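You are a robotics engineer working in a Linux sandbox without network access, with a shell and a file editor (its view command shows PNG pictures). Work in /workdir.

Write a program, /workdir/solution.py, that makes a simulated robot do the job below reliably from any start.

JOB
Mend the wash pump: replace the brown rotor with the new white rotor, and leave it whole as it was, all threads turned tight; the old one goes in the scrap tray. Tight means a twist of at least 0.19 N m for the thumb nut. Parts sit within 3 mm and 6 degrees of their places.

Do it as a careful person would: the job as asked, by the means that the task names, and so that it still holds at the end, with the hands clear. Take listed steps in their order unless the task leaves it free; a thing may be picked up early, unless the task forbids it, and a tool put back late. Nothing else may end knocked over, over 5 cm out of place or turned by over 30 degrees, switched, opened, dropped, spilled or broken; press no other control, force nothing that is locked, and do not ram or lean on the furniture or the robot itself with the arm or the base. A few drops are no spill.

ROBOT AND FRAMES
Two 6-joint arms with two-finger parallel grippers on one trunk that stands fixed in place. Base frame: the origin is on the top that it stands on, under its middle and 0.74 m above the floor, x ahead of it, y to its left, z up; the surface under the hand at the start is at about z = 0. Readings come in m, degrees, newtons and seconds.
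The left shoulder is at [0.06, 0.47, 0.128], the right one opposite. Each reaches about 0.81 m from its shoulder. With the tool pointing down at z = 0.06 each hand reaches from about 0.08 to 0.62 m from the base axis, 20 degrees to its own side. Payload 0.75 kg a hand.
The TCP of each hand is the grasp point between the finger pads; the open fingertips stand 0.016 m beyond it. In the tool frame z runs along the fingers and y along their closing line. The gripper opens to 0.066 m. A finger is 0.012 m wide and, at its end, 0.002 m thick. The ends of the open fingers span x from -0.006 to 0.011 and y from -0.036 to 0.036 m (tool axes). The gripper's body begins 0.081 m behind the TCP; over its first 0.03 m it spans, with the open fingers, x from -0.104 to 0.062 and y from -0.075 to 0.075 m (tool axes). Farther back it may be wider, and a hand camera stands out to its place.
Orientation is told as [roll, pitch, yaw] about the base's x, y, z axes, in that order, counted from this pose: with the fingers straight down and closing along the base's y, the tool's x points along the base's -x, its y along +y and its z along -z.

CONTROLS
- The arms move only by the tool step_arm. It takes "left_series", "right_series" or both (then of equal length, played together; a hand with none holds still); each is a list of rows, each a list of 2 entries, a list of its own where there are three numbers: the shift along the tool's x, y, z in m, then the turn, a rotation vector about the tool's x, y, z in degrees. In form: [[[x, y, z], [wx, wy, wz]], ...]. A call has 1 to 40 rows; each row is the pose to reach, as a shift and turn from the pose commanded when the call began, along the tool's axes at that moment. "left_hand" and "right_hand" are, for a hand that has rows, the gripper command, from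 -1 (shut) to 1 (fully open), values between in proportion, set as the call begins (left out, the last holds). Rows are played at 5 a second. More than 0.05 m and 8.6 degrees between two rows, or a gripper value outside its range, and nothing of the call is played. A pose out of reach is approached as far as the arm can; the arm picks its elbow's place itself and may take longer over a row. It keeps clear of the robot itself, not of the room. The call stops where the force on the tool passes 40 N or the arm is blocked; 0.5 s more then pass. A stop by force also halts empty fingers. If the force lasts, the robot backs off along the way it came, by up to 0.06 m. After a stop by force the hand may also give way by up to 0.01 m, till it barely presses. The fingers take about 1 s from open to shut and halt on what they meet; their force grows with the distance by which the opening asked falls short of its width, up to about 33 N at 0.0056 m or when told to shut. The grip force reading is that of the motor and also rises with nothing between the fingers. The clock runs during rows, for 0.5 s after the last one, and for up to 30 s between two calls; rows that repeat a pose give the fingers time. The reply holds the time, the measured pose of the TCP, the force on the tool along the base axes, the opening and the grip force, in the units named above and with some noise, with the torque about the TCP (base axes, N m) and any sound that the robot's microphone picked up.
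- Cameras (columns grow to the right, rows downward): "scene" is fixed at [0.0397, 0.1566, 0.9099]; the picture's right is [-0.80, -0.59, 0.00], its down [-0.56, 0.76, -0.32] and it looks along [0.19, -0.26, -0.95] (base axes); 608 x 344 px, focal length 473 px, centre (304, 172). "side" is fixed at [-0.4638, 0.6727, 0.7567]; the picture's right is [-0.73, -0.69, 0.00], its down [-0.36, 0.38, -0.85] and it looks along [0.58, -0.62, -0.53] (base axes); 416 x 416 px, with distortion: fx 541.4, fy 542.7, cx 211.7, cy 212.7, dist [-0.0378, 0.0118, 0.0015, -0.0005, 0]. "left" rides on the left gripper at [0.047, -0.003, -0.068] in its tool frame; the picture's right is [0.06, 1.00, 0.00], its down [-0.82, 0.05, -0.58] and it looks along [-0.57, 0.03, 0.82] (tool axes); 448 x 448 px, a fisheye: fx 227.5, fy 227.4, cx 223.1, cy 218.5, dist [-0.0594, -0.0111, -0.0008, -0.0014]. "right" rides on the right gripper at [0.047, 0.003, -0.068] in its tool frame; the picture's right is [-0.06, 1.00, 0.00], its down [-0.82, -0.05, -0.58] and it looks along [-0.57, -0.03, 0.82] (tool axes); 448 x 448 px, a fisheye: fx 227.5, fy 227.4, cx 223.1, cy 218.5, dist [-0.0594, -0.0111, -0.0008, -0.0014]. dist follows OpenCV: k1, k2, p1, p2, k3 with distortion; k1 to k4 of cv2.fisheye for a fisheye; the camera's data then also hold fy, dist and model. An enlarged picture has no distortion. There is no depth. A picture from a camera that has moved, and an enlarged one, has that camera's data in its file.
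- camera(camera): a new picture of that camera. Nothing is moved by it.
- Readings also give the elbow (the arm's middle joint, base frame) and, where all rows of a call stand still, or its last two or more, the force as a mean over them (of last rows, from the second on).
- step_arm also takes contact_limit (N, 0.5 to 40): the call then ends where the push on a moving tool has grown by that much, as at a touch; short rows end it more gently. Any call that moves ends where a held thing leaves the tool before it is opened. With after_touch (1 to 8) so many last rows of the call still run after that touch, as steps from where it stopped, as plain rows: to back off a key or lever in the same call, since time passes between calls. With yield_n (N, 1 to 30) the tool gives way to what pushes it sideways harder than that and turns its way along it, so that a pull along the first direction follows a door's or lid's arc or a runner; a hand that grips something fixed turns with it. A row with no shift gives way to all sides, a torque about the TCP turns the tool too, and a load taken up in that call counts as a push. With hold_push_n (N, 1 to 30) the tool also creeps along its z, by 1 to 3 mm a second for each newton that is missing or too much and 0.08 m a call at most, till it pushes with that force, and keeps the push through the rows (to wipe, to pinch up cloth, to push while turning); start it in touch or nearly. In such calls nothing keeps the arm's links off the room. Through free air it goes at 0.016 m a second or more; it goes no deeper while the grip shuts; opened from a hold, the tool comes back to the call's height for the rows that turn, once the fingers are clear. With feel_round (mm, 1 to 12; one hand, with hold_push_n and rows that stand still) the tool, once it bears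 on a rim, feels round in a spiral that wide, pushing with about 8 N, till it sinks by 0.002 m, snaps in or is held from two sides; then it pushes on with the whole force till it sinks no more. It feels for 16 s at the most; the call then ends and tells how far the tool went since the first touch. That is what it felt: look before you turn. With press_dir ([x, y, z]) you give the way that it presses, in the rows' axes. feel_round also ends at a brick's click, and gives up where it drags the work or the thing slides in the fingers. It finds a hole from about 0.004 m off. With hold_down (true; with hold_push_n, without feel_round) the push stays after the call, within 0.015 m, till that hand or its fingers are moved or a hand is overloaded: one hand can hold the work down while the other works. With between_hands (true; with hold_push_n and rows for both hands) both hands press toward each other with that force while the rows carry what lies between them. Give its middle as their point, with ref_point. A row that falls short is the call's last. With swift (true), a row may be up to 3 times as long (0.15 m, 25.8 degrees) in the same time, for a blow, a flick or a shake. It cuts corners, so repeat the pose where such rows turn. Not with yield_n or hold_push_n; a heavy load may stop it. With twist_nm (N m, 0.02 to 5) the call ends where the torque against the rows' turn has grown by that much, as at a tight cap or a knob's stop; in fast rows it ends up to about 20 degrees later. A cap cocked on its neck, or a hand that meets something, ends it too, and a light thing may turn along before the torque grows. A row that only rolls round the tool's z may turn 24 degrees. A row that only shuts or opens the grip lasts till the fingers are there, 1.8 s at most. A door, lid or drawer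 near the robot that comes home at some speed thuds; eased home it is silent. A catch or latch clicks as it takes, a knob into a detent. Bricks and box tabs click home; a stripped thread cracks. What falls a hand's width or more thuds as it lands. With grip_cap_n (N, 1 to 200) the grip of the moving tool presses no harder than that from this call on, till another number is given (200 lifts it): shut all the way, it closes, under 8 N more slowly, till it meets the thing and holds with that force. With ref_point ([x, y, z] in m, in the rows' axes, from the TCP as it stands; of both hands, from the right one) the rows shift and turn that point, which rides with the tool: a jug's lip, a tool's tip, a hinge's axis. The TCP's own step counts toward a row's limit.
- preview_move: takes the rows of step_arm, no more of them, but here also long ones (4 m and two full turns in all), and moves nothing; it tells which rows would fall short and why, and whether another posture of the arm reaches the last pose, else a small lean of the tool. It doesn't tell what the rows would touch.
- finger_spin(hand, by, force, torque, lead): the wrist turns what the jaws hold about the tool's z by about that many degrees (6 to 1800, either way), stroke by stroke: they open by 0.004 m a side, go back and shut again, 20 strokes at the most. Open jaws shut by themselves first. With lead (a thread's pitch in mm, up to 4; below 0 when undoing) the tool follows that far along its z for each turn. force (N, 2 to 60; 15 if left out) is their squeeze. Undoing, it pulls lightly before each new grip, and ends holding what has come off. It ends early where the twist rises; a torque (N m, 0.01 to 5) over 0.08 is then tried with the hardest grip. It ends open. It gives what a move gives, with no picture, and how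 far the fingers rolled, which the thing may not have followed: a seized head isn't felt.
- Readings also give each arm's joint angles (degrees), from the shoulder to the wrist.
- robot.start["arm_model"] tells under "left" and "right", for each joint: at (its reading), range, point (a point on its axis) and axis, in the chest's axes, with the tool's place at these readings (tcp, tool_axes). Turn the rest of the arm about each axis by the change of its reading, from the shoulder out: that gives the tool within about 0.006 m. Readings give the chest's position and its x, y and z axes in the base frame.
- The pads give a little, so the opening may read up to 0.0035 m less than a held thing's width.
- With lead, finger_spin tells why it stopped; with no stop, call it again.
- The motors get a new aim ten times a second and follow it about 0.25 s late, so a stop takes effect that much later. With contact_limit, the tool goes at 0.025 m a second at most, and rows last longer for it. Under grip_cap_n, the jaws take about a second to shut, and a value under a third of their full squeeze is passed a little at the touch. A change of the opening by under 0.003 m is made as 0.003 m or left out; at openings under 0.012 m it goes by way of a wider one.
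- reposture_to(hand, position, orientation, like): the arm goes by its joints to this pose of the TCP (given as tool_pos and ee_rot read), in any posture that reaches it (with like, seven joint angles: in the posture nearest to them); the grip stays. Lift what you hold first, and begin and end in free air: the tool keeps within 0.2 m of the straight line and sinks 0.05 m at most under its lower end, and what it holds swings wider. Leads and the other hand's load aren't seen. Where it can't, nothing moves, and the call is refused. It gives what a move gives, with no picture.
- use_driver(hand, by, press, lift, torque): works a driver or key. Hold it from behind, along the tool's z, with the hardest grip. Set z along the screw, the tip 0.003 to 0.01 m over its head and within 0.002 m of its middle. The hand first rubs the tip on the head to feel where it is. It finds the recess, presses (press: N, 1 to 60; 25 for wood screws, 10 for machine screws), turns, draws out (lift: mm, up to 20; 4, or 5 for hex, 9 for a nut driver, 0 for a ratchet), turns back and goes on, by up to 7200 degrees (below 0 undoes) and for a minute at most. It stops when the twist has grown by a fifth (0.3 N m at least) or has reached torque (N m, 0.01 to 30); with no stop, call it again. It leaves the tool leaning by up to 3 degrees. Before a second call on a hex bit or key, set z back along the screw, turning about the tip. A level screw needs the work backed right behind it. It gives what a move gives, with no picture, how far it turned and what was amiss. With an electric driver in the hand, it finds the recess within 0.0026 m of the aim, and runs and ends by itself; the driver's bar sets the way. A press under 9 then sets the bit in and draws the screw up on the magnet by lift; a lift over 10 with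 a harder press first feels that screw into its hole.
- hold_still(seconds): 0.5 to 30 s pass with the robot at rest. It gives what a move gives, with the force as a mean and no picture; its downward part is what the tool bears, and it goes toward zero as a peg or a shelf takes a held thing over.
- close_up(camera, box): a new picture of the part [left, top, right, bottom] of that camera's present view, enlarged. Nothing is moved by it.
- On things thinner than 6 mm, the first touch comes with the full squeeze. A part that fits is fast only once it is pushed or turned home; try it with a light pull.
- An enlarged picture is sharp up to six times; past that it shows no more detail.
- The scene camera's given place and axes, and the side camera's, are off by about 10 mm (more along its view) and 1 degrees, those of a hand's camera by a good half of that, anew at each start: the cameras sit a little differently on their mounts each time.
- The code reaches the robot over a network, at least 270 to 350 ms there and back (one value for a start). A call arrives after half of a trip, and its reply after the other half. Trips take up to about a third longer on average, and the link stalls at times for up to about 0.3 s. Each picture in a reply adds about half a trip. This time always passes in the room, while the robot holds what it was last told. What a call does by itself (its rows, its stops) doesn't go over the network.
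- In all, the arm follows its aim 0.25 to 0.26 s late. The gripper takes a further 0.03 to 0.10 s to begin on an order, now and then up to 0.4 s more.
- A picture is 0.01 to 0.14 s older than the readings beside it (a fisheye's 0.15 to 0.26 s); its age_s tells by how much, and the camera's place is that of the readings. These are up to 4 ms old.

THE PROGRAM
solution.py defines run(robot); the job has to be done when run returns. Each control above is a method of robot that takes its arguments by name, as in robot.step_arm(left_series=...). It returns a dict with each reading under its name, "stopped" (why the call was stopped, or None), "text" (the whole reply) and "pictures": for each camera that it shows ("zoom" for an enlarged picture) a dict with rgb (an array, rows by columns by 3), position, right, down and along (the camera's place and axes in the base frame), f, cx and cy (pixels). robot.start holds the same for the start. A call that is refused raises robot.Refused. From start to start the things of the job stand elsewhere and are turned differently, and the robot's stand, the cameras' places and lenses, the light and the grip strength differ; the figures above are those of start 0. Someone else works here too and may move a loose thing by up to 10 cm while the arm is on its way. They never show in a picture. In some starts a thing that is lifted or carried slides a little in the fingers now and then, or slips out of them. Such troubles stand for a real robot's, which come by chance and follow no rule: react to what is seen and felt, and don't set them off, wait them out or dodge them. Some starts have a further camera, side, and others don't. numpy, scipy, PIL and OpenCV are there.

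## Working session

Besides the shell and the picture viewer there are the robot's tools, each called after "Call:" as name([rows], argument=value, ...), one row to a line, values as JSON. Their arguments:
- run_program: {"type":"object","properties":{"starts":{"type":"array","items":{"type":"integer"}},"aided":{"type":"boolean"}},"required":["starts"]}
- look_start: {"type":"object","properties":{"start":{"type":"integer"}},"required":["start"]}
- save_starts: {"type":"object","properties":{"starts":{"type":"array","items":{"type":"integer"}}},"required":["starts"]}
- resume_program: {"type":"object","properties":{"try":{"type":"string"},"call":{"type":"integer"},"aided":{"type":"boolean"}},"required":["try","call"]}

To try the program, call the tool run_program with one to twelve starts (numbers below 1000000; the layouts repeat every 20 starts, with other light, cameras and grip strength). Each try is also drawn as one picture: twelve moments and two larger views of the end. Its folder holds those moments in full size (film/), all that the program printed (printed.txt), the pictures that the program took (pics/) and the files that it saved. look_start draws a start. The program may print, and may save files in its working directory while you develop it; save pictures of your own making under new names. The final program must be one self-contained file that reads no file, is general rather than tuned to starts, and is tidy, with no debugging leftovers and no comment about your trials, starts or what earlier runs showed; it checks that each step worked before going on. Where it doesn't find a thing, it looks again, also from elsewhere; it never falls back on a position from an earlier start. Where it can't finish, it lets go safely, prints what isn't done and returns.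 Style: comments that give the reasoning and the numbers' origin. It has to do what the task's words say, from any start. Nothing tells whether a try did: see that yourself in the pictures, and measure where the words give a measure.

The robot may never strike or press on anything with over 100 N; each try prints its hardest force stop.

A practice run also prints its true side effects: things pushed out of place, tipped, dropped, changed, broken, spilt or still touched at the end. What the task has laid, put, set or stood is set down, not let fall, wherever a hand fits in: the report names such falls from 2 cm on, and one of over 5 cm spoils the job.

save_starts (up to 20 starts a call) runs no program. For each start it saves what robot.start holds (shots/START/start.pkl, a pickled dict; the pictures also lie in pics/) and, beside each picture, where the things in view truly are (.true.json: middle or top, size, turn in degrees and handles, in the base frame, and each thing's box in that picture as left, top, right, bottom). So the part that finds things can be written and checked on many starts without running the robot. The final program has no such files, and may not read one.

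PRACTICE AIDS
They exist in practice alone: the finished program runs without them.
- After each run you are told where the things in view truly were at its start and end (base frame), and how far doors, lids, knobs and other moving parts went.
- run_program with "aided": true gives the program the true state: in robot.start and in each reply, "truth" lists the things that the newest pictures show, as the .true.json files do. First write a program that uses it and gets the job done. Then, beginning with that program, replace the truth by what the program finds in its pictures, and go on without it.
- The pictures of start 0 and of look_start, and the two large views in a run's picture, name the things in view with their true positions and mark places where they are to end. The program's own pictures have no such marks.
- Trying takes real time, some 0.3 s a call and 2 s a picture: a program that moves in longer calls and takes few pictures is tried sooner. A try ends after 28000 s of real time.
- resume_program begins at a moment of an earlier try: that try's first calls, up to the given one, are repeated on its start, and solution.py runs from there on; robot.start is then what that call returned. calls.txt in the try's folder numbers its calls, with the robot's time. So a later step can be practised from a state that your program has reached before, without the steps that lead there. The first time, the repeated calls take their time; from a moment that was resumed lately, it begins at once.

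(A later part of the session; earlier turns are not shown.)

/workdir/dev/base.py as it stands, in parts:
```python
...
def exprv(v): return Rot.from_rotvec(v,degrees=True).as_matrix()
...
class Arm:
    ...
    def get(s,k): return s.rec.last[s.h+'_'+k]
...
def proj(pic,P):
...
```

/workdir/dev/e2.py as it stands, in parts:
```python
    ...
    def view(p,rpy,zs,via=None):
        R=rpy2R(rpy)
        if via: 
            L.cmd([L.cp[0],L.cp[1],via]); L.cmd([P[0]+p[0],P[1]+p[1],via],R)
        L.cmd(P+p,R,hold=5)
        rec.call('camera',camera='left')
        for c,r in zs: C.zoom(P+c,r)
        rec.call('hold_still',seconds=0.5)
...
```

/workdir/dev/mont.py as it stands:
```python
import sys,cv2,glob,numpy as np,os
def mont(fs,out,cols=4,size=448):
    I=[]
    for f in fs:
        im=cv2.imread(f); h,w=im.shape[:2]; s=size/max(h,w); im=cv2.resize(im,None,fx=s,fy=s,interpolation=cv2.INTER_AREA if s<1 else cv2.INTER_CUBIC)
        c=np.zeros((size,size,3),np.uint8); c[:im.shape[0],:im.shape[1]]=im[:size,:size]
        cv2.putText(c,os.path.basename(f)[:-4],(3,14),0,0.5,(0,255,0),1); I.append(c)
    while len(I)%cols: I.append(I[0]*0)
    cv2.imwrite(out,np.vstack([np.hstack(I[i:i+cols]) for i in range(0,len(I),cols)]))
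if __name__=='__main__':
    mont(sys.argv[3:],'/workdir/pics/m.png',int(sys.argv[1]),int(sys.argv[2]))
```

View /workdir/pics/m.png

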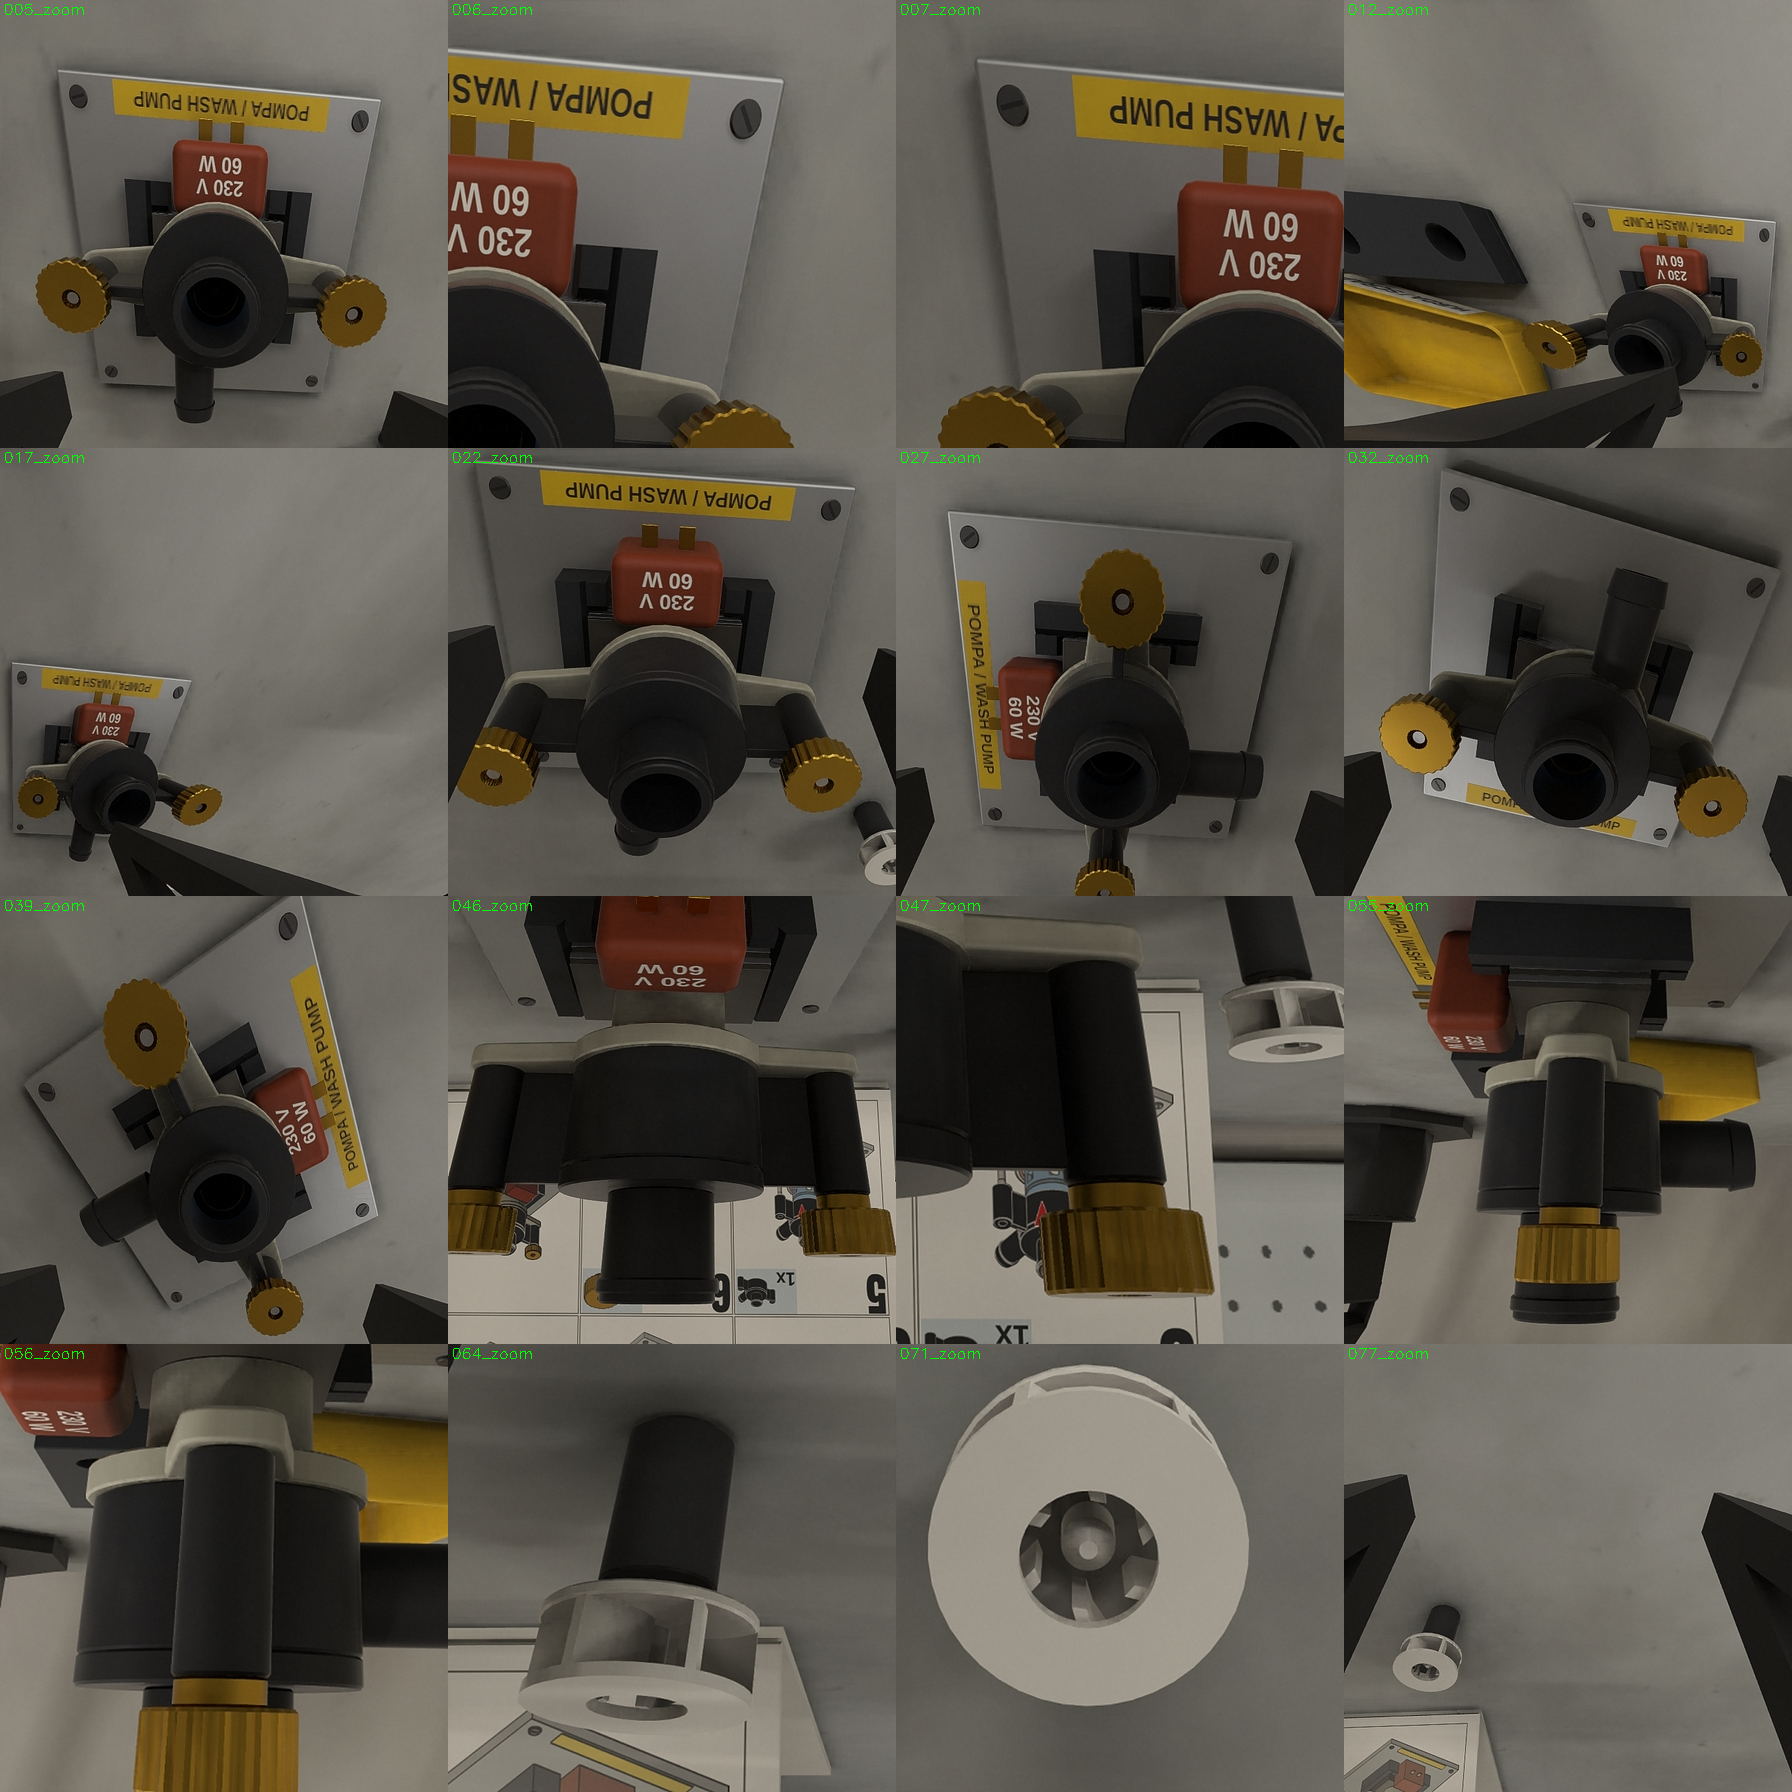

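```bash
cd /workdir; cat > dev/ba0.py <<'E'
import sys; sys.path.insert(0,'dev')
from base import *
import json
from scipy.optimize import least_squares
def load(run,n):
    d=json.load(open(f'runs/{run}/pics/{n}.json')); d={k:(np.array(v) if isinstance(v,list) else v) for k,v in d.items()}
    d['rgb']=cv2.imread(f'runs/{run}/pics/{n}.png')[:,:,::-1].copy(); return d
if __name__=='__main__':
  # names: s=screw c=corner l=label ; first sign x, second y
  obs={'005':((0,0),{'s--':(78,97),'s-+':(360,121),'s+-':(111,371),'s++':(312,381),'n-':(72,298),'n+':(353,314),'c--':(59,70),'c-+':(380,100),'c+-':(102,383),'c++':(321,393),'l--':(112,79),'l-+':(330,101),'l++':(327,132),'l+-':(116,113),'k--':(124,179),'k-+':(312,193)}),
  '022':((448,448),{'s--':(500,488),'s-+':(831,510),'n-':(491,776),'n+':(822,782),'c-+':(855,488),'l--':(540,470),'l-+':(796,488),'l++':(791,520),'l+-':(544,505),'k--':(555,578),'k-+':(775,588)}),
  '027':((896,448),{'s-+':(969,537),'s++':(1269,563),'s--':(995,814),'s+-':(1215,827),'n+':(1123,602),'c-+':(948,512),'c++':(1292,541),'c--':(982,825),'c+-':(1229,838),'l-+':(958,580),'l--':(980,788),'k-+':(1034,601),'k++':(1202,613)}),
  '032':((1344,448),{'s++':(1459,499),'s+-':(1756,588),'s-+':(1438,785),'s--':(1660,834),'n+':(1417,738),'n-':(1712,807),'c--':(1668,847),'c-+':(1424,793),'k++':(1494,598),'k+-':(1693,647)}),
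  '039':((0,896),{'s--':(287,927),'s+-':(47,1092),'s-+':(362,1210),'s++':(176,1297),'n-':(146,1037),'n+':(275,1312),'c+-':(25,1083),'c-+':(378,1216),'k--':(250,1022),'k+-':(112,1110),'l--':(316,964),'l-+':(367,1183)})}
  P=np.array([.27,.08,0]); pics={k:load('005_start4',k+'_zoom') for k in obs}
  names=sorted({n for o in obs.values() for n in o[1] if n[0]!='n'})
  def pts(x):
    D={'n-':np.array([0,-52,104.]),'n+':np.array([0,52,104.])}
    for i,n in enumerate(names): D[n]=np.array([x[2*i],x[2*i+1],{'s':8.5,'c':8,'l':8,'k':x[2*len(names)]}[n[0]]])
    return D
  def res(x):
    D=pts(x); r=[]
    for j,(k,(o,ob)) in enumerate(obs.items()):
        c=x[2*len(names)+1+6*j:][:6]; pc=dict(pics[k]); R=exprv(c[3:])
        pc['position']=pc['position']-P+c[:3]/1000
        for a in('right','down','along'): pc[a]=R@pc[a]
        for n,u in ob.items(): r+=list(proj(pc,D[n]/1000)[0]-np.array(u)+o-0.5)
        r+=list(c*0.01)
    return np.array(r)
  x0=np.r_[[50*(1 if ch=='+' else -1) for n in names for ch in n[1:]],20,np.zeros(6*len(obs))]
  s=least_squares(res,x0,loss='soft_l1'); print(np.std(s.fun))
  for n,v in pts(s.x).items(): print(n,v.round(1))
  print(s.x[2*len(names)+1:].reshape(-1,6).round(1))
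E
python3 dev/ba0.py;  python3 dev/mont.py 4 448 $(ls runs/005_start4/pics/0[78]*.png | tail -8)
```

```text
0.4820551855673515
n- [  0. -52. 104.]
n+ [  0.  52. 104.]
c++ [74.8 74.9  8. ]
c+- [ 74.5 -73.6   8. ]
c-+ [-74.3  74.9   8. ]
c-- [-74.8 -73.3   8. ]
k++ [36.3 45.7 23.3]
k+- [ 37.8 -44.3  23.3]
k-+ [-37.   45.7  23.3]
k-- [-37.  -44.8  23.3]
l++ [-61.3  51.5   8. ]
l+- [-61.6 -49.6   8. ]
l-+ [-72.9  51.1   8. ]
l-- [-73.6 -49.8   8. ]
s++ [66.4 66.5  8.5]
s+- [ 65.8 -66.2   8.5]
s-+ [-66.3  66.9   8.5]
s-- [-66.4 -65.9   8.5]
[[  9.3   1.2 -10.    1.4   0.    0.3]
 [  9.9   3.   -9.3   1.2   0.2   0. ]
 [  1.6  -6.9  -9.1   1.1  -0.7   0.1]
 [ -5.6  -2.2  -9.5   0.8  -0.1   0.2]
 [  4.6   7.8 -10.1   1.1   0.2   0.5]]
```

View /workdir/pics/m.png

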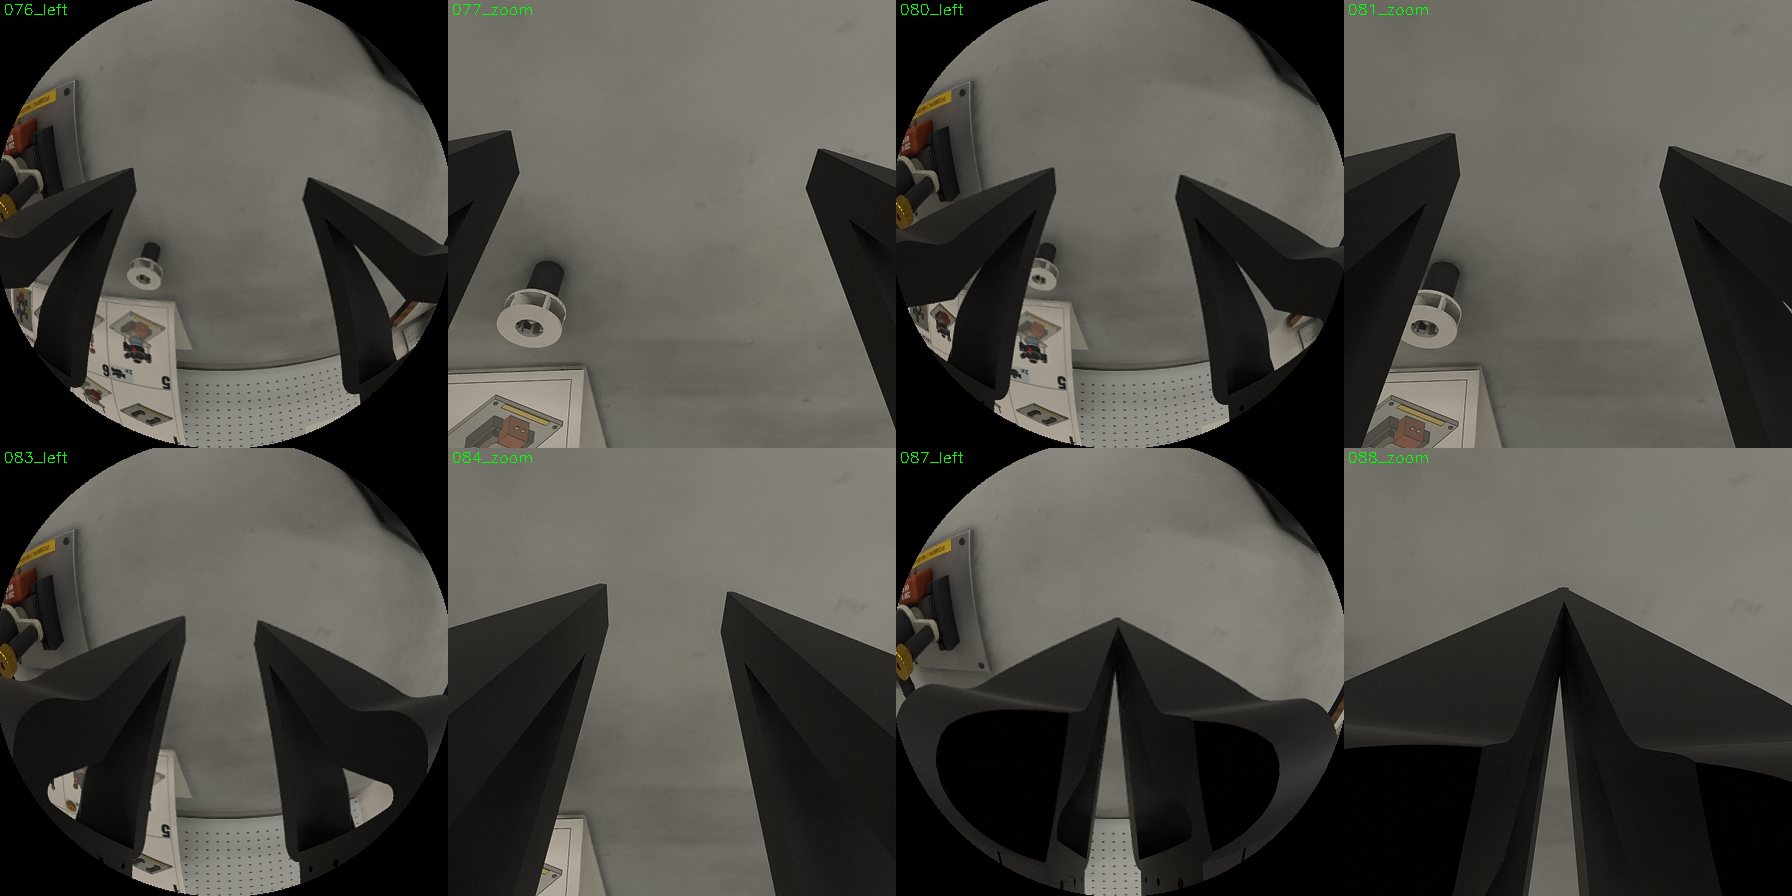

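```bash
cd /workdir; python3 -c "
import pickle,numpy as np,cv2
ims=[]
for s in range(20):
    d=pickle.load(open(f'shots/{s}/start.pkl','rb'))
    p=d['pictures']['left']; im=p['rgb'].copy(); 
    print(s,p['f'],p['cx'],p['cy'],p['dist'],np.median(im[20:160,150:300].reshape(-1,3),0), np.median(d['pictures']['scene']['rgb'][100:250,200:400].reshape(-1,3),0))
    cv2.putText(im,str(s),(5,20),0,0.7,(255,0,0),2)
    ims.append(cv2.resize(im,(320,320),interpolation=cv2.INTER_AREA))
cv2.imwrite('pics/m.png',np.vstack([np.hstack(ims[i*5:i*5+5]) for i in range(4)])[:,:,::-1])
"
```

```text
0 227.5 223.1 218.5 [-0.0594 -0.0111 -0.0008 -0.0014] [135. 133. 127.] [97. 94. 85.]
1 227.5 223.1 218.5 [-0.0594 -0.0111 -0.0008 -0.0014] [115. 120. 123.] [101.  96.  92.]
2 227.5 223.1 218.5 [-0.0594 -0.0111 -0.0008 -0.0014] [123. 125. 121.] [112. 111. 101.]
3 227.5 223.1 218.5 [-0.0594 -0.0111 -0.0008 -0.0014] [156. 165. 164.] [110. 115. 115.]
4 227.5 223.1 218.5 [-0.0594 -0.0111 -0.0008 -0.0014] [105. 102.  95.] [106. 101.  92.]
5 227.5 223.1 218.5 [-0.0594 -0.0111 -0.0008 -0.0014] [131. 129. 123.] [101.  97.  89.]
6 227.5 223.1 218.5 [-0.0594 -0.0111 -0.0008 -0.0014] [124. 126. 119.] [115. 117. 108.]
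7 227.5 223.1 218.5 [-0.0594 -0.0111 -0.0008 -0.0014] [138. 141. 136.] [93. 91. 85.]
8 227.5 223.1 218.5 [-0.0594 -0.0111 -0.0008 -0.0014] [127. 127. 118.] [103.  99.  88.]
9 227.5 223.1 218.5 [-0.0594 -0.0111 -0.0008 -0.0014] [108. 113. 111.] [ 98. 103.  97.]
10 227.5 223.1 218.5 [-0.0594 -0.0111 -0.0008 -0.0014] [160. 157. 149.] [100.  99.  92.]
11 227.5 223.1 218.5 [-0.0594 -0.0111 -0.0008 -0.0014] [158. 161. 160.] [ 98. 104. 105.]
12 227.5 223.1 218.5 [-0.0594 -0.0111 -0.0008 -0.0014] [135. 140. 136.] [113. 120. 116.]
13 227.5 223.1 218.5 [-0.0594 -0.0111 -0.0008 -0.0014] [120. 118. 110.] [97. 99. 95.]
14 227.5 223.1 218.5 [-0.0594 -0.0111 -0.0008 -0.0014] [132. 130. 121.] [87. 86. 80.]
15 227.5 223.1 218.5 [-0.0594 -0.0111 -0.0008 -0.0014] [108. 116. 114.] [90. 96. 95.]
16 227.5 223.1 218.5 [-0.0594 -0.0111 -0.0008 -0.0014] [134. 140. 139.] [109. 110. 104.]
17 227.5 223.1 218.5 [-0.0594 -0.0111 -0.0008 -0.0014] [109. 112. 113.] [106. 102.  97.]
18 227.5 223.1 218.5 [-0.0594 -0.0111 -0.0008 -0.0014] [111. 113. 109.] [105. 106. 100.]
19 227.5 223.1 218.5 [-0.0594 -0.0111 -0.0008 -0.0014] [122. 122. 117.] [92. 88. 81.]
```

View /workdir/pics/m.png

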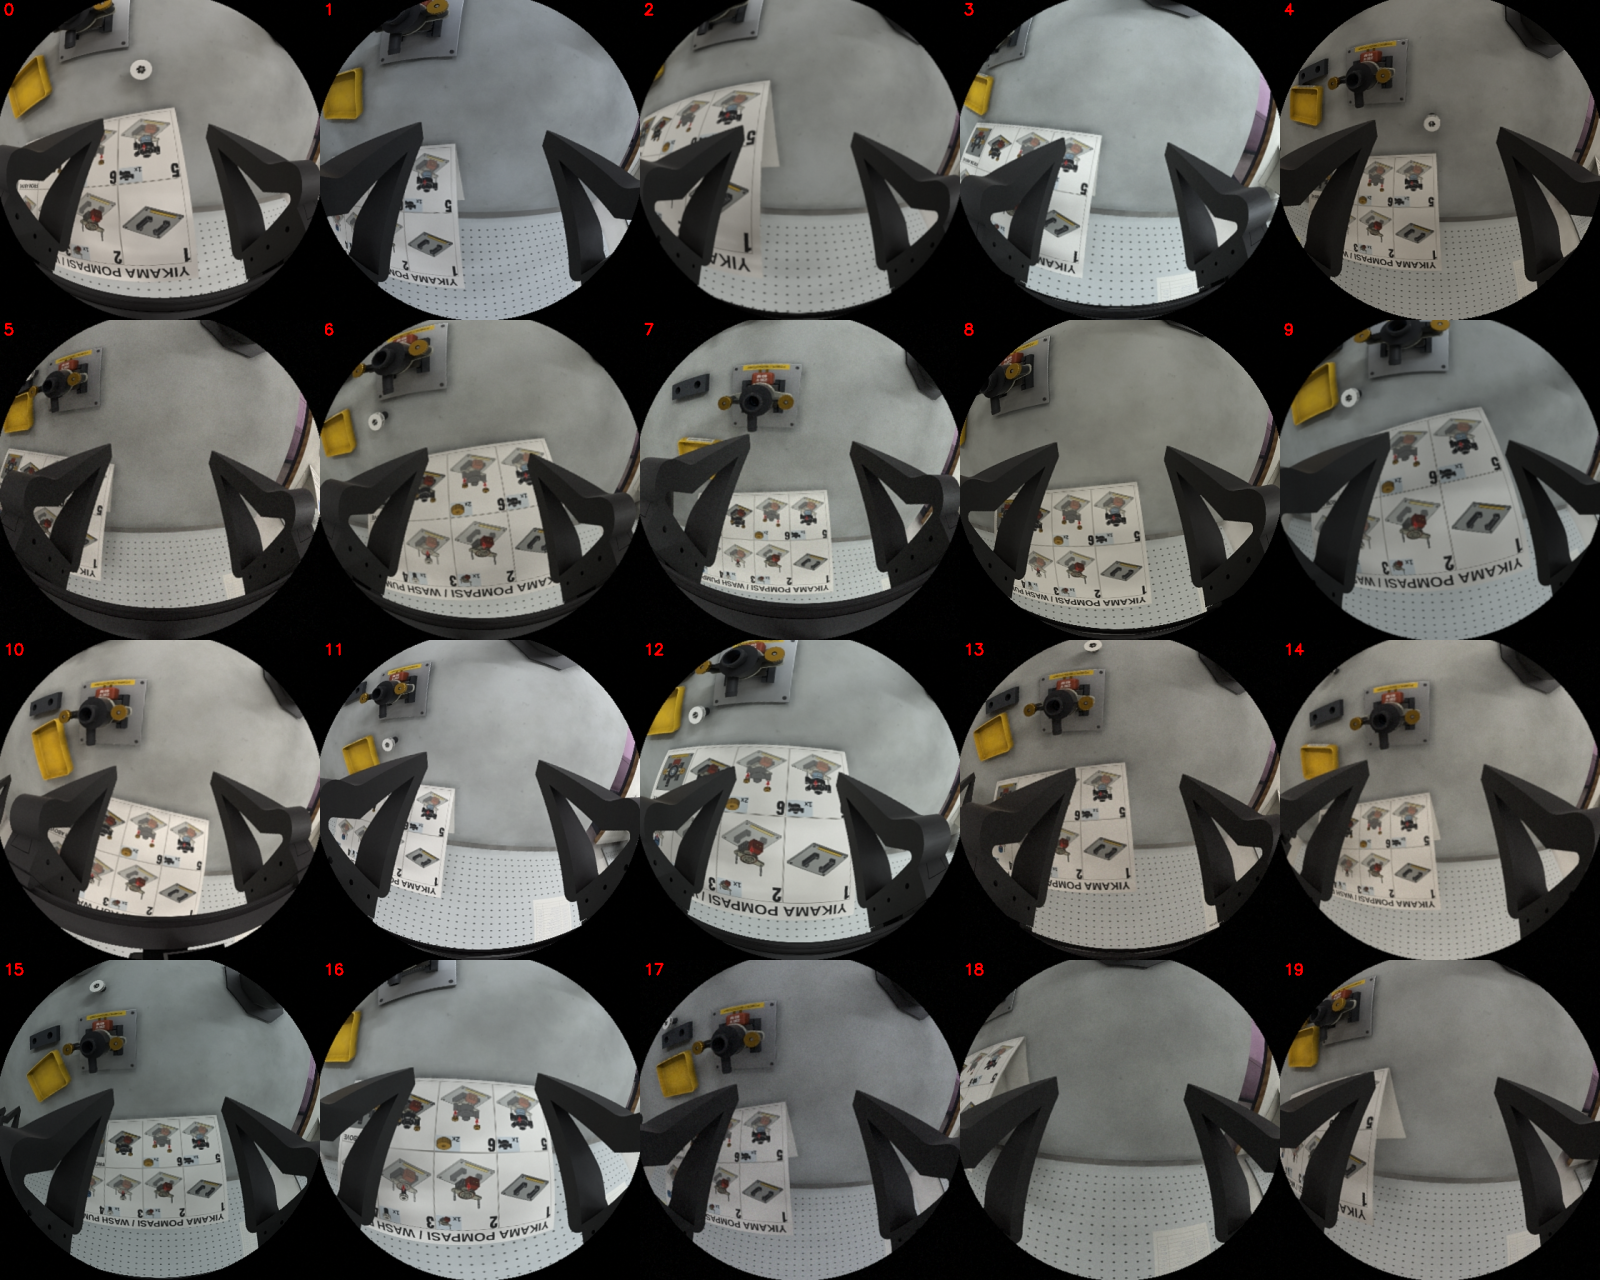

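```bash
mkdir -p /workdir/src; cd /workdir; cat > src/10_geometry.py <<'E'
import cv2
import numpy as np
from scipy.spatial.transform import Rotation

# ---------------------------------------------------------------------------
# Frames. Lengths are in mm and angles in degrees; a pose is a 4 x 4 matrix.
# ---------------------------------------------------------------------------

UP = np.array([0.0, 0.0, 1.0])
FINGERS_DOWN = np.diag([-1.0, 1.0, -1.0])   # the tool's axes at roll = pitch = yaw = 0


def turn(vector):
    return Rotation.from_rotvec(vector, degrees=True).as_matrix()


def turn_vector(matrix):
    return Rotation.from_matrix(matrix[:3, :3]).as_rotvec(degrees=True)


def pose(place=(0, 0, 0), axes=np.eye(3)):
    matrix = np.eye(4)
    matrix[:3, :3], matrix[:3, 3] = axes, place
    return matrix


def inverse(matrix):
    return pose(-matrix[:3, :3].T @ matrix[:3, 3], matrix[:3, :3].T)


def carry(matrix, points):
    return np.asarray(points, float) @ matrix[:3, :3].T + matrix[:3, 3]


def nudge(six):
    """The pose for a shift and a rotation vector."""
    return pose(six[:3], turn(six[3:]))


def shifted(matrix, by):
    return pose(matrix[:3, 3] + by, matrix[:3, :3])


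def upright(place, yaw=0.0):
    return pose(place, turn([0, 0, yaw]))


def yaw_of(matrix):
    """The yaw of a part or of a tool that points down; both have y level."""
    return np.degrees(np.arctan2(-matrix[0, 1], matrix[1, 1]))


def tilt_of(matrix):
    return np.degrees(np.arccos(min(1.0, abs(matrix[2, 2]))))


def unit(vectors):
    vectors = np.asarray(vectors, float)
    return vectors / (np.linalg.norm(vectors, axis=-1, keepdims=True) + 1e-12)


def length(vector):
    return float(np.linalg.norm(vector))


def swing(start, end):
    """The shortest rotation that takes one direction to another."""
    axis = np.cross(start, end)
    return turn(unit(axis) * np.degrees(np.arctan2(length(axis), np.dot(start, end))))

E
cat > src/20_picture.py <<'E'

# ---------------------------------------------------------------------------
# Pictures, and fitting a known outline to their edges.
# ---------------------------------------------------------------------------

# Each edge is sought in the mix of red, green and blue that shows it best.
LIGHT, YELLOW, RED, BLUE = range(4)
MIXES = np.array([[1 / 3, 1 / 3, 1 / 3], [0.5, 0.5, -1], [1, -1, 0], [-1, 0, 1]], np.float32)


def bench_grey(rgb):
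    """The colour of the grey bench, which fills much of any wide picture."""
    pixels = rgb[::3, ::3].reshape(-1, 3).astype(float)
    top = pixels.max(1)
    grey = pixels[(top > 60) & (top - pixels.min(1) < 0.2 * top)]
    return np.median(grey, axis=0) if len(grey) > 50 else np.full(3, 120.0)


class Picture:
    """A picture in units of the bench's grey, with its lens."""

    def __init__(self, data, grey):
        self.rgb = (data["rgb"] / grey).astype(np.float32)
        self.mixes = self.rgb @ MIXES.T
        self.size = np.array(self.rgb.shape[1::-1])
        self.told = pose(1000 * np.asarray(data["position"]),
                         turn(turn_vector(np.stack([data[k] for k in ("right", "down", "along")], 1))))
        self.focal = np.array([data["f"], data.get("fy", data["f"])])
        self.centre = np.array([data["cx"], data["cy"]]) - 0.5   # pixel centres lie at halves
        self.fisheye = data["dist"] if data.get("model") == "fisheye" else None

    def bend(self, angle):
        k = self.fisheye
        return angle * (1 + k[0] * angle ** 2 + k[1] * angle ** 4 + k[2] * angle ** 6 + k[3] * angle ** 8)

    def pixels(self, points):
        """Where points in the camera's frame appear."""
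        points = np.asarray(points, float)
        if self.fisheye is None:
            flat = points[..., :2] / np.maximum(points[..., 2:], 1e-3)
        else:
            out = np.linalg.norm(points[..., :2], axis=-1, keepdims=True) + 1e-9
            angle = np.arctan2(out, points[..., 2:])
            flat = points[..., :2] / out * np.where(angle < 1.15, self.bend(angle), 9.0)   # 66 degrees: the lens's rim
        return flat * self.focal + self.centre

    def rays(self, pixels):
        """The directions, in the camera's frame, that pixels look along."""
        flat = (np.asarray(pixels, float) - self.centre) / self.focal
        if self.fisheye is None:
            return unit(np.concatenate([flat, np.ones_like(flat[..., :1])], -1))
        angles = np.linspace(0, 1.3, 200)
        angle = np.interp(np.linalg.norm(flat, axis=-1, keepdims=True), self.bend(angles), angles)
        return np.concatenate([unit(flat) * np.sin(angle), np.cos(angle)], -1)

    def inside(self, pixels, border=2):
        return ((pixels >= border) & (pixels <= self.size - 1 - border)).all(-1)

    def sample(self, image, pixels):
        grid = pixels.reshape(len(pixels), -1, 2).astype(np.float32)
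        values = cv2.remap(image, grid[..., 0], grid[..., 1], cv2.INTER_LINEAR, borderMode=cv2.BORDER_REPLICATE)
        return values.reshape(pixels.shape[:-1] + image.shape[2:])


# An outline is an array with a row for each edge point: its place, the edge's
# direction, the direction to the side where the mix is higher, the mix, the
# least step that counts as an edge, and 1 if either side may be the higher.

def edge_rows(points, along, higher, mix, step, either=False):
    rows = np.zeros((len(points), 12))
    rows[:, :3], rows[:, 3:6], rows[:, 6:9], rows[:, 9:] = points, along, higher, (mix, step, either)
    return rows


def line(start, end, higher, mix=LIGHT, step=0.1, either=False, spacing=2.0):
    start, end = np.array(start, float), np.array(end, float)
    count = max(2, int(length(end - start) / spacing))
    points = start + np.outer((np.arange(count) + 0.5) / count, end - start)
    return edge_rows(points, unit(end - start), higher, mix, step, either)


def circle(centre, radius, inner, mix=LIGHT, step=0.1, count=60, toward=None, span=90):
    """A level circle. inner is +1 where its inside is higher, -1 where lower, 0 if not known.

    With toward, only the arc within span degrees of that direction is given.
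    """
    angles = np.arange(count) * 2 * np.pi / count
    out = np.stack([np.cos(angles), np.sin(angles), 0 * angles], 1)
    if toward is not None:
        out = out[out[:, :2] @ unit(toward[:2]) > np.cos(np.radians(span))]
    return edge_rows(centre + radius * out, np.cross(UP, out), -out * (inner or 1), mix, step, inner == 0)


def flanks(centre, radius, low, high, eye, inner, mix=LIGHT, step=0.1):
    """The two sides of an upright cylinder as the eye sees them."""
    to_eye = np.r_[eye[:2] - centre, 0]
    if length(to_eye) < 1.3 * radius:
        return np.zeros((0, 12))
    rows = []
    for side in (-1, 1):
        out = turn([0, 0, side * np.degrees(np.arccos(radius / length(to_eye)))]) @ unit(to_eye)
        foot = np.r_[centre, 0] + radius * out
        rows.append(line(foot + low * UP, foot + high * UP, -out * (inner or 1), mix, step, inner == 0, 1.5))
    return np.vstack(rows)


def hidden(points, eye, solids):
    """Which points lie behind solids: upright slabs (x0, y0, x1, y1, radius, low, high) with round ends."""
    covered = np.zeros(len(points), bool)
    ray = eye - points
    rise = np.where(np.abs(ray[:, 2]) < 1e-6, 1e-6, ray[:, 2])
    for x0, y0, x1, y1, radius, low, high in solids:
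        ends = np.clip((np.array([[low], [high]]) - points[:, 2]) / rise, 0, 1)
        shares = np.linspace(ends[0], ends[1], 12)
        flat = points[:, :2] + shares[..., None] * ray[:, :2] - (x0, y0)
        spine = np.array([x1 - x0, y1 - y0], float)
        flat = flat - np.clip(flat @ spine / (spine @ spine + 1e-9), 0, 1)[..., None] * spine
        covered |= (np.linalg.norm(flat, axis=-1).min(0) < radius) & (np.abs(ends[1] - ends[0]) > 1e-4)
    return covered


def in_picture(picture, rows, view):
    """Pixels of an outline under the pose view, and the normals toward the higher side."""
    points = carry(view, rows[:, :3])
    pixels = picture.pixels(points)
    along = unit(picture.pixels(points + 0.1 * rows[:, 3:6] @ view[:3, :3].T) - pixels)
    higher = picture.pixels(points + 0.1 * rows[:, 6:9] @ view[:3, :3].T) - pixels
    normals = along[:, ::-1] * (1, -1)
    return pixels, normals * np.sign((normals * higher).sum(1))[:, None]


def best_shift(picture, rows, view, reach):
    """The shift in the picture, within reach pixels, that lays most of an outline on edges."""
    pixels, normals = in_picture(picture, rows, view)
    smooth = cv2.GaussianBlur(picture.mixes, (0, 0), 1.5)
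    slopes = [cv2.Sobel(smooth, cv2.CV_32F, *order, ksize=3, scale=0.5) for order in ((1, 0), (0, 1))]
    steps = np.arange(-reach, reach + 1, 2 if reach > 12 else 1)
    shifts = np.stack(np.meshgrid(steps, steps), -1).reshape(-1, 2)
    votes = np.zeros(len(shifts))
    for pixel, normal, (mix, step, either) in zip(pixels, normals, rows[:, 9:]):
        at = np.rint(pixel + shifts).astype(int)
        seen = picture.inside(at)
        x, y = at[seen].T
        rise = normal[0] * slopes[0][y, x, int(mix)] + normal[1] * slopes[1][y, x, int(mix)]
        beside = np.abs(normal[1] * slopes[0][y, x, int(mix)] - normal[0] * slopes[1][y, x, int(mix)])
        votes[seen] += np.clip(((np.abs(rise) if either else rise) - 1.5 * beside) / (2 * step), 0, 1)
    votes *= 1 - 0.1 * (shifts ** 2).sum(1) / reach ** 2   # of two like places, the nearer
    return shifts[np.argmax(votes)]


def nearest_edges(picture, rows, pixels, normals, spread):
    """How far along each normal the edge lies, and whether there is one."""
    offsets = np.arange(-2.5 * spread - 2, 2.5 * spread + 2.01, 0.5)
    along = normals[:, ::-1] * (1, -1)
    grid = pixels[:, None] + offsets[:, None] * normals[:, None]
    values = sum(picture.sample(picture.mixes, grid + k * along[:, None]) for k in (-1, 0, 1)) / 3
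    values = np.take_along_axis(values, rows[:, 9].astype(int)[:, None, None], 2)[..., 0]
    rises = (values[:, 6:] + values[:, 5:-1] - values[:, 1:-5] - values[:, :-6]) / 2
    rises = np.where(rows[:, 11:] > 0, np.abs(rises), rises) / rows[:, 10:11]
    before, here, after = rises[:, :-2], rises[:, 1:-1], rises[:, 2:]
    offsets = offsets[4:-4]
    worth = np.where((here >= before) & (here > after) & (here > 1), np.sqrt(np.abs(here)), 0)
    best = np.argmax(worth * np.exp(-0.5 * (offsets / spread) ** 2), 1)
    pick = np.arange(len(rows)), best
    vertex = 0.5 * (before[pick] - after[pick]) / np.minimum(before[pick] - 2 * here[pick] + after[pick], -1e-6)
    return offsets[best] + 0.5 * np.clip(vertex, -1, 1), worth[pick] > 0


class Fit:
    """The pose of a known outline in the camera's frame.

    outline(view) gives the edge points that can be seen under that pose. slack
    tells how far off the guess may be (shift and turn in the part's own axes,
    one standard deviation). The guess is first moved bodily by up to reach
    pixels, then drawn to ever nearer edges by robust least squares.
    """

    def __init__(self, picture, outline, guess, slack, reach=0, spreads=(6, 4, 3, 2, 1.5, 1, 1)):
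        self.view, self.share, self.count = guess, 0.0, 0
        self.doubt = np.array(slack, float)
        prior = np.diag(1 / np.maximum(self.doubt, 1e-4) ** 2)
        state = np.zeros(6)
        for spread in ((None,) if reach else ()) + tuple(spreads):
            rows = outline(self.view)
            pixels, normals = in_picture(picture, rows, self.view)
            seen = picture.inside(pixels, 3)
            if seen.sum() < 8:
                self.share = 0.0
                return
            rows, pixels, normals = rows[seen], pixels[seen], normals[seen]
            if spread is None:
                gaps, found = normals @ best_shift(picture, rows, self.view, reach), np.ones(len(rows), bool)
            else:
                gaps, found = nearest_edges(picture, rows, pixels, normals, spread)
            targets = pixels + gaps[:, None] * normals

            def misses(six):
                return ((picture.pixels(carry(guess @ nudge(six), rows[:, :3])) - targets) * normals).sum(1)

            for _ in range(4):
                miss = misses(state)
                slope = np.stack([(misses(state + 1e-3 * e) - miss) / 1e-3 for e in np.eye(6)], 1)
                # Neighbouring points share their errors, so each counts as good to about a pixel.
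                weight = found / (1 + (miss / (0.5 * (spread or 99))) ** 2) / (spread or 3) ** 2
                normal = slope.T @ (weight[:, None] * slope) + prior
                state = state - np.linalg.solve(normal, slope.T @ (weight * miss) + prior @ state)
            self.view = guess @ nudge(state)
            self.rows, self.targets, self.miss = rows, targets, misses(state)
            self.matched = found & (np.abs(self.miss) < 1.2)
            self.count, self.share = int(self.matched.sum()), float(self.matched.mean())
            self.doubt = np.sqrt(np.diag(np.linalg.inv(normal)))

E
cat > dev/tools.py <<'E'
import json,glob,os,sys,pickle
for f in sorted(glob.glob('/workdir/src/*.py')): exec(compile(open(f).read(),f,'exec'))
np.set_printoptions(precision=2,suppress=True,linewidth=200)
def rundir(run): return glob.glob(f'/workdir/runs/{int(run):03d}_*')[0] if not str(run).startswith('/') else run
def raw(run,n):
    f=glob.glob(f'{rundir(run)}/pics/{n}*.png')[0][:-4]
    d=json.load(open(f+'.json')); d={k:(np.array(v) if isinstance(v,list) else v) for k,v in d.items()}
    d['rgb']=cv2.imread(f+'.png')[:,:,::-1].copy(); return d
def load(run,n,cam='left'): return Picture(raw(run,n),bench_grey(raw(run,'000_'+cam)['rgb']))
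def draw(pic,fits=(),k=1,tag='',outl=()):
    im=np.clip(np.sqrt(np.maximum(pic.rgb,0))*170,0,255).astype(np.uint8)[:,:,::-1]; im=cv2.resize(im,None,fx=k,fy=k,interpolation=cv2.INTER_CUBIC)
    def dot(u,c): 
        if np.abs(u).max()<1e4: cv2.circle(im,tuple(np.rint(((u+0.5)*k-0.5)*16).astype(int)),14,c,-1,cv2.LINE_AA,4)
    for f in fits:
        if not hasattr(f,'rows'): continue
        for u,m in zip(pic.pixels(carry(f.view,f.rows[:,:3])),f.matched): dot(u,(0,255,0) if m else (0,0,255))
    for v,P in outl:
        for u in pic.pixels(carry(v,np.array(P)[:,:3])): dot(u,(255,255,0))
    cv2.putText(im,str(tag),(3,14),0,0.5,(0,255,255),1); return im
def sheet(I,cols=4,out='/workdir/pics/m.png'):
    H=max(i.shape[0] for i in I); W=max(i.shape[1] for i in I)
    I=[np.pad(i,((0,H-i.shape[0]),(0,W-i.shape[1]),(0,0))) for i in I]
    while len(I)%cols: I.append(I[0]*0)
    cv2.imwrite(out,np.vstack([np.hstack(I[i:i+cols]) for i in range(0,len(I),cols)]))
def six(T): return np.r_[T[:3,3],turn_vector(T)]
E
cat > dev/t1.py <<'E'
exec(open('/workdir/dev/tools.py').read())
from scipy.optimize import least_squares
G=dict(lx0=-73.3,lx1=-61.5,ly=50.5,sr=4.2,sz=8.7,sxy=66.3,cx=37,cy=45,cz=23.2,nr=12.2,nh=3.2,tr=13,ti=10,br=29,bz=90,tz=114)
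def model(G,eye):
    g=type('g',(),G); R=[]
    R.append(line((g.lx0,-50,8),(g.lx0,50,8),(1,0,0),YELLOW,0.25)); R.append(line((g.lx1,-50,8),(g.lx1,50,8),(-1,0,0),YELLOW,0.25))
    for s in(-1,1):
        R.append(line((-72,s*g.ly,8),(-63,s*g.ly,8),(0,-s,0),YELLOW,0.25,spacing=1))
        for t in(-1,1):
            R.append(circle(np.array([s*g.sxy,t*g.sxy,g.sz]),g.sr,-1,LIGHT,0.08,24))
            z=8 if t*eye[0]>37 else g.cz
            R.append(line((t*g.cx,s*32,z),(t*g.cx,s*44,z),(t,0,0),LIGHT,0.15,spacing=1))
        z=8 if s*eye[1]>45 else g.cz
        R.append(line((-36,s*g.cy,z),(36,s*g.cy,z),(0,s,0),LIGHT,0.15))
        R.append(circle(np.array([0,52*s,104]),g.nr,1,YELLOW,0.2,60,toward=np.array([0,52*s])-eye[:2],span=100))
        R.append(circle(np.array([0,52*s,104]),g.nh,-1,LIGHT,0.1,24))
    return np.vstack(R)
SOL=[(0,0,0,0,31,52,90),(0,0,0,0,15,90,114),(0,-52,0,52,11,52,58),(0,-52,0,52,8,58,90),(0,52,0,52,13,93,103.5),(0,-52,0,-52,13,93,103.5),(10,-8,52,-8,11,62,82),(-44,-10,-44,10,15,12,42),(-25,-10,-25,10,15,12,42),(-66,-7,-66,7,4,28,32)]
def outline(view):
    eye=inverse(view)[:3,3]; r=model(G,eye); return r[~hidden(r[:,:3],eye,SOL)]
if __name__=='__main__':
  W=pose([270,80,0]); I=[]; D=[]
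  for n in ['005','012','017','022','027','032','039','004']:
    p=load(5,n); f=Fit(p,outline,inverse(p.told)@W,[15,15,15,4,4,4],reach=50); 
    c=W@inverse(f.view); print(n,f.count,round(f.share,2),f.doubt,c[:3,3]-p.told[:3,3],turn_vector(c@inverse(p.told)))
    I.append(draw(p,[f],tag=n)); 
    eye=inverse(f.view)[:3,3]; r=model(G,eye); keep=~hidden(r[:,:3],eye,SOL); px,nm=in_picture(p,r,f.view); keep&=p.inside(px,3)
    gap,fd=nearest_edges(p,r,px,nm,1.5); D.append((p,f.view,eye,keep&fd,px+gap[:,None]*nm,nm))
  sheet(I)
  ks=['lx0','lx1','ly','sr','sz','sxy','cx','cy','cz','nr','nh']
  def res(x):
    g=dict(G); g.update(zip(ks,x)); o=[]
    for j,(p,v,eye,k,t,nm) in enumerate(D[:7]):
        o.append(((p.pixels(carry(v@nudge(x[len(ks)+6*j:][:6]),model(g,eye)[:,:3]))-t)*nm).sum(1)[k])
    return np.concatenate(o)
  s=least_squares(res,np.r_[[G[k] for k in ks],np.zeros(42)],loss='cauchy',f_scale=0.4); print(dict(zip(ks,s.x.round(2).tolist())),np.median(abs(s.fun)))
E
python3 dev/t1.py
```

```text
005 376 1.0 [0.04 0.07 0.13 0.06 0.04 0.04] [  8.93   1.5  -10.52] [ 1.3  -0.06  0.42]
012 285 0.89 [0.07 0.13 0.19 0.09 0.07 0.07] [  8.62   1.27 -10.25] [1.38 0.07 0.3 ]
017 304 0.94 [0.07 0.13 0.18 0.09 0.07 0.07] [  8.72   1.69 -10.  ] [ 1.13 -0.14  0.43]
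022 118 0.35 [0.07 0.13 0.32 0.14 0.14 0.09] [ 8.25 -1.02  2.5 ] [1.1  0.05 0.49]
027 271 0.95 [0.06 0.06 0.18 0.05 0.05 0.04] [ 2.02 -6.06 -8.82] [ 0.79 -0.57  0.41]
032 301 0.93 [0.07 0.06 0.12 0.05 0.04 0.04] [-5.25 -0.83 -9.69] [0.42 0.02 0.42]
039 343 0.97 [0.05 0.06 0.13 0.05 0.04 0.04] [  4.5    8.19 -10.21] [1.01 0.23 0.41]
004 368 0.98 [0.11 0.14 0.25 0.13 0.1  0.09] [ 9.24  1.54 -9.79] [1.31 0.04 0.42]
{'lx0': -73.3, 'lx1': -61.19, 'ly': 50.15, 'sr': 4.09, 'sz': 8.49, 'sxy': 66.13, 'cx': 36.68, 'cy': 44.7, 'cz': 25.93, 'nr': 12.18, 'nh': 3.27} 0.10974015852183781
```

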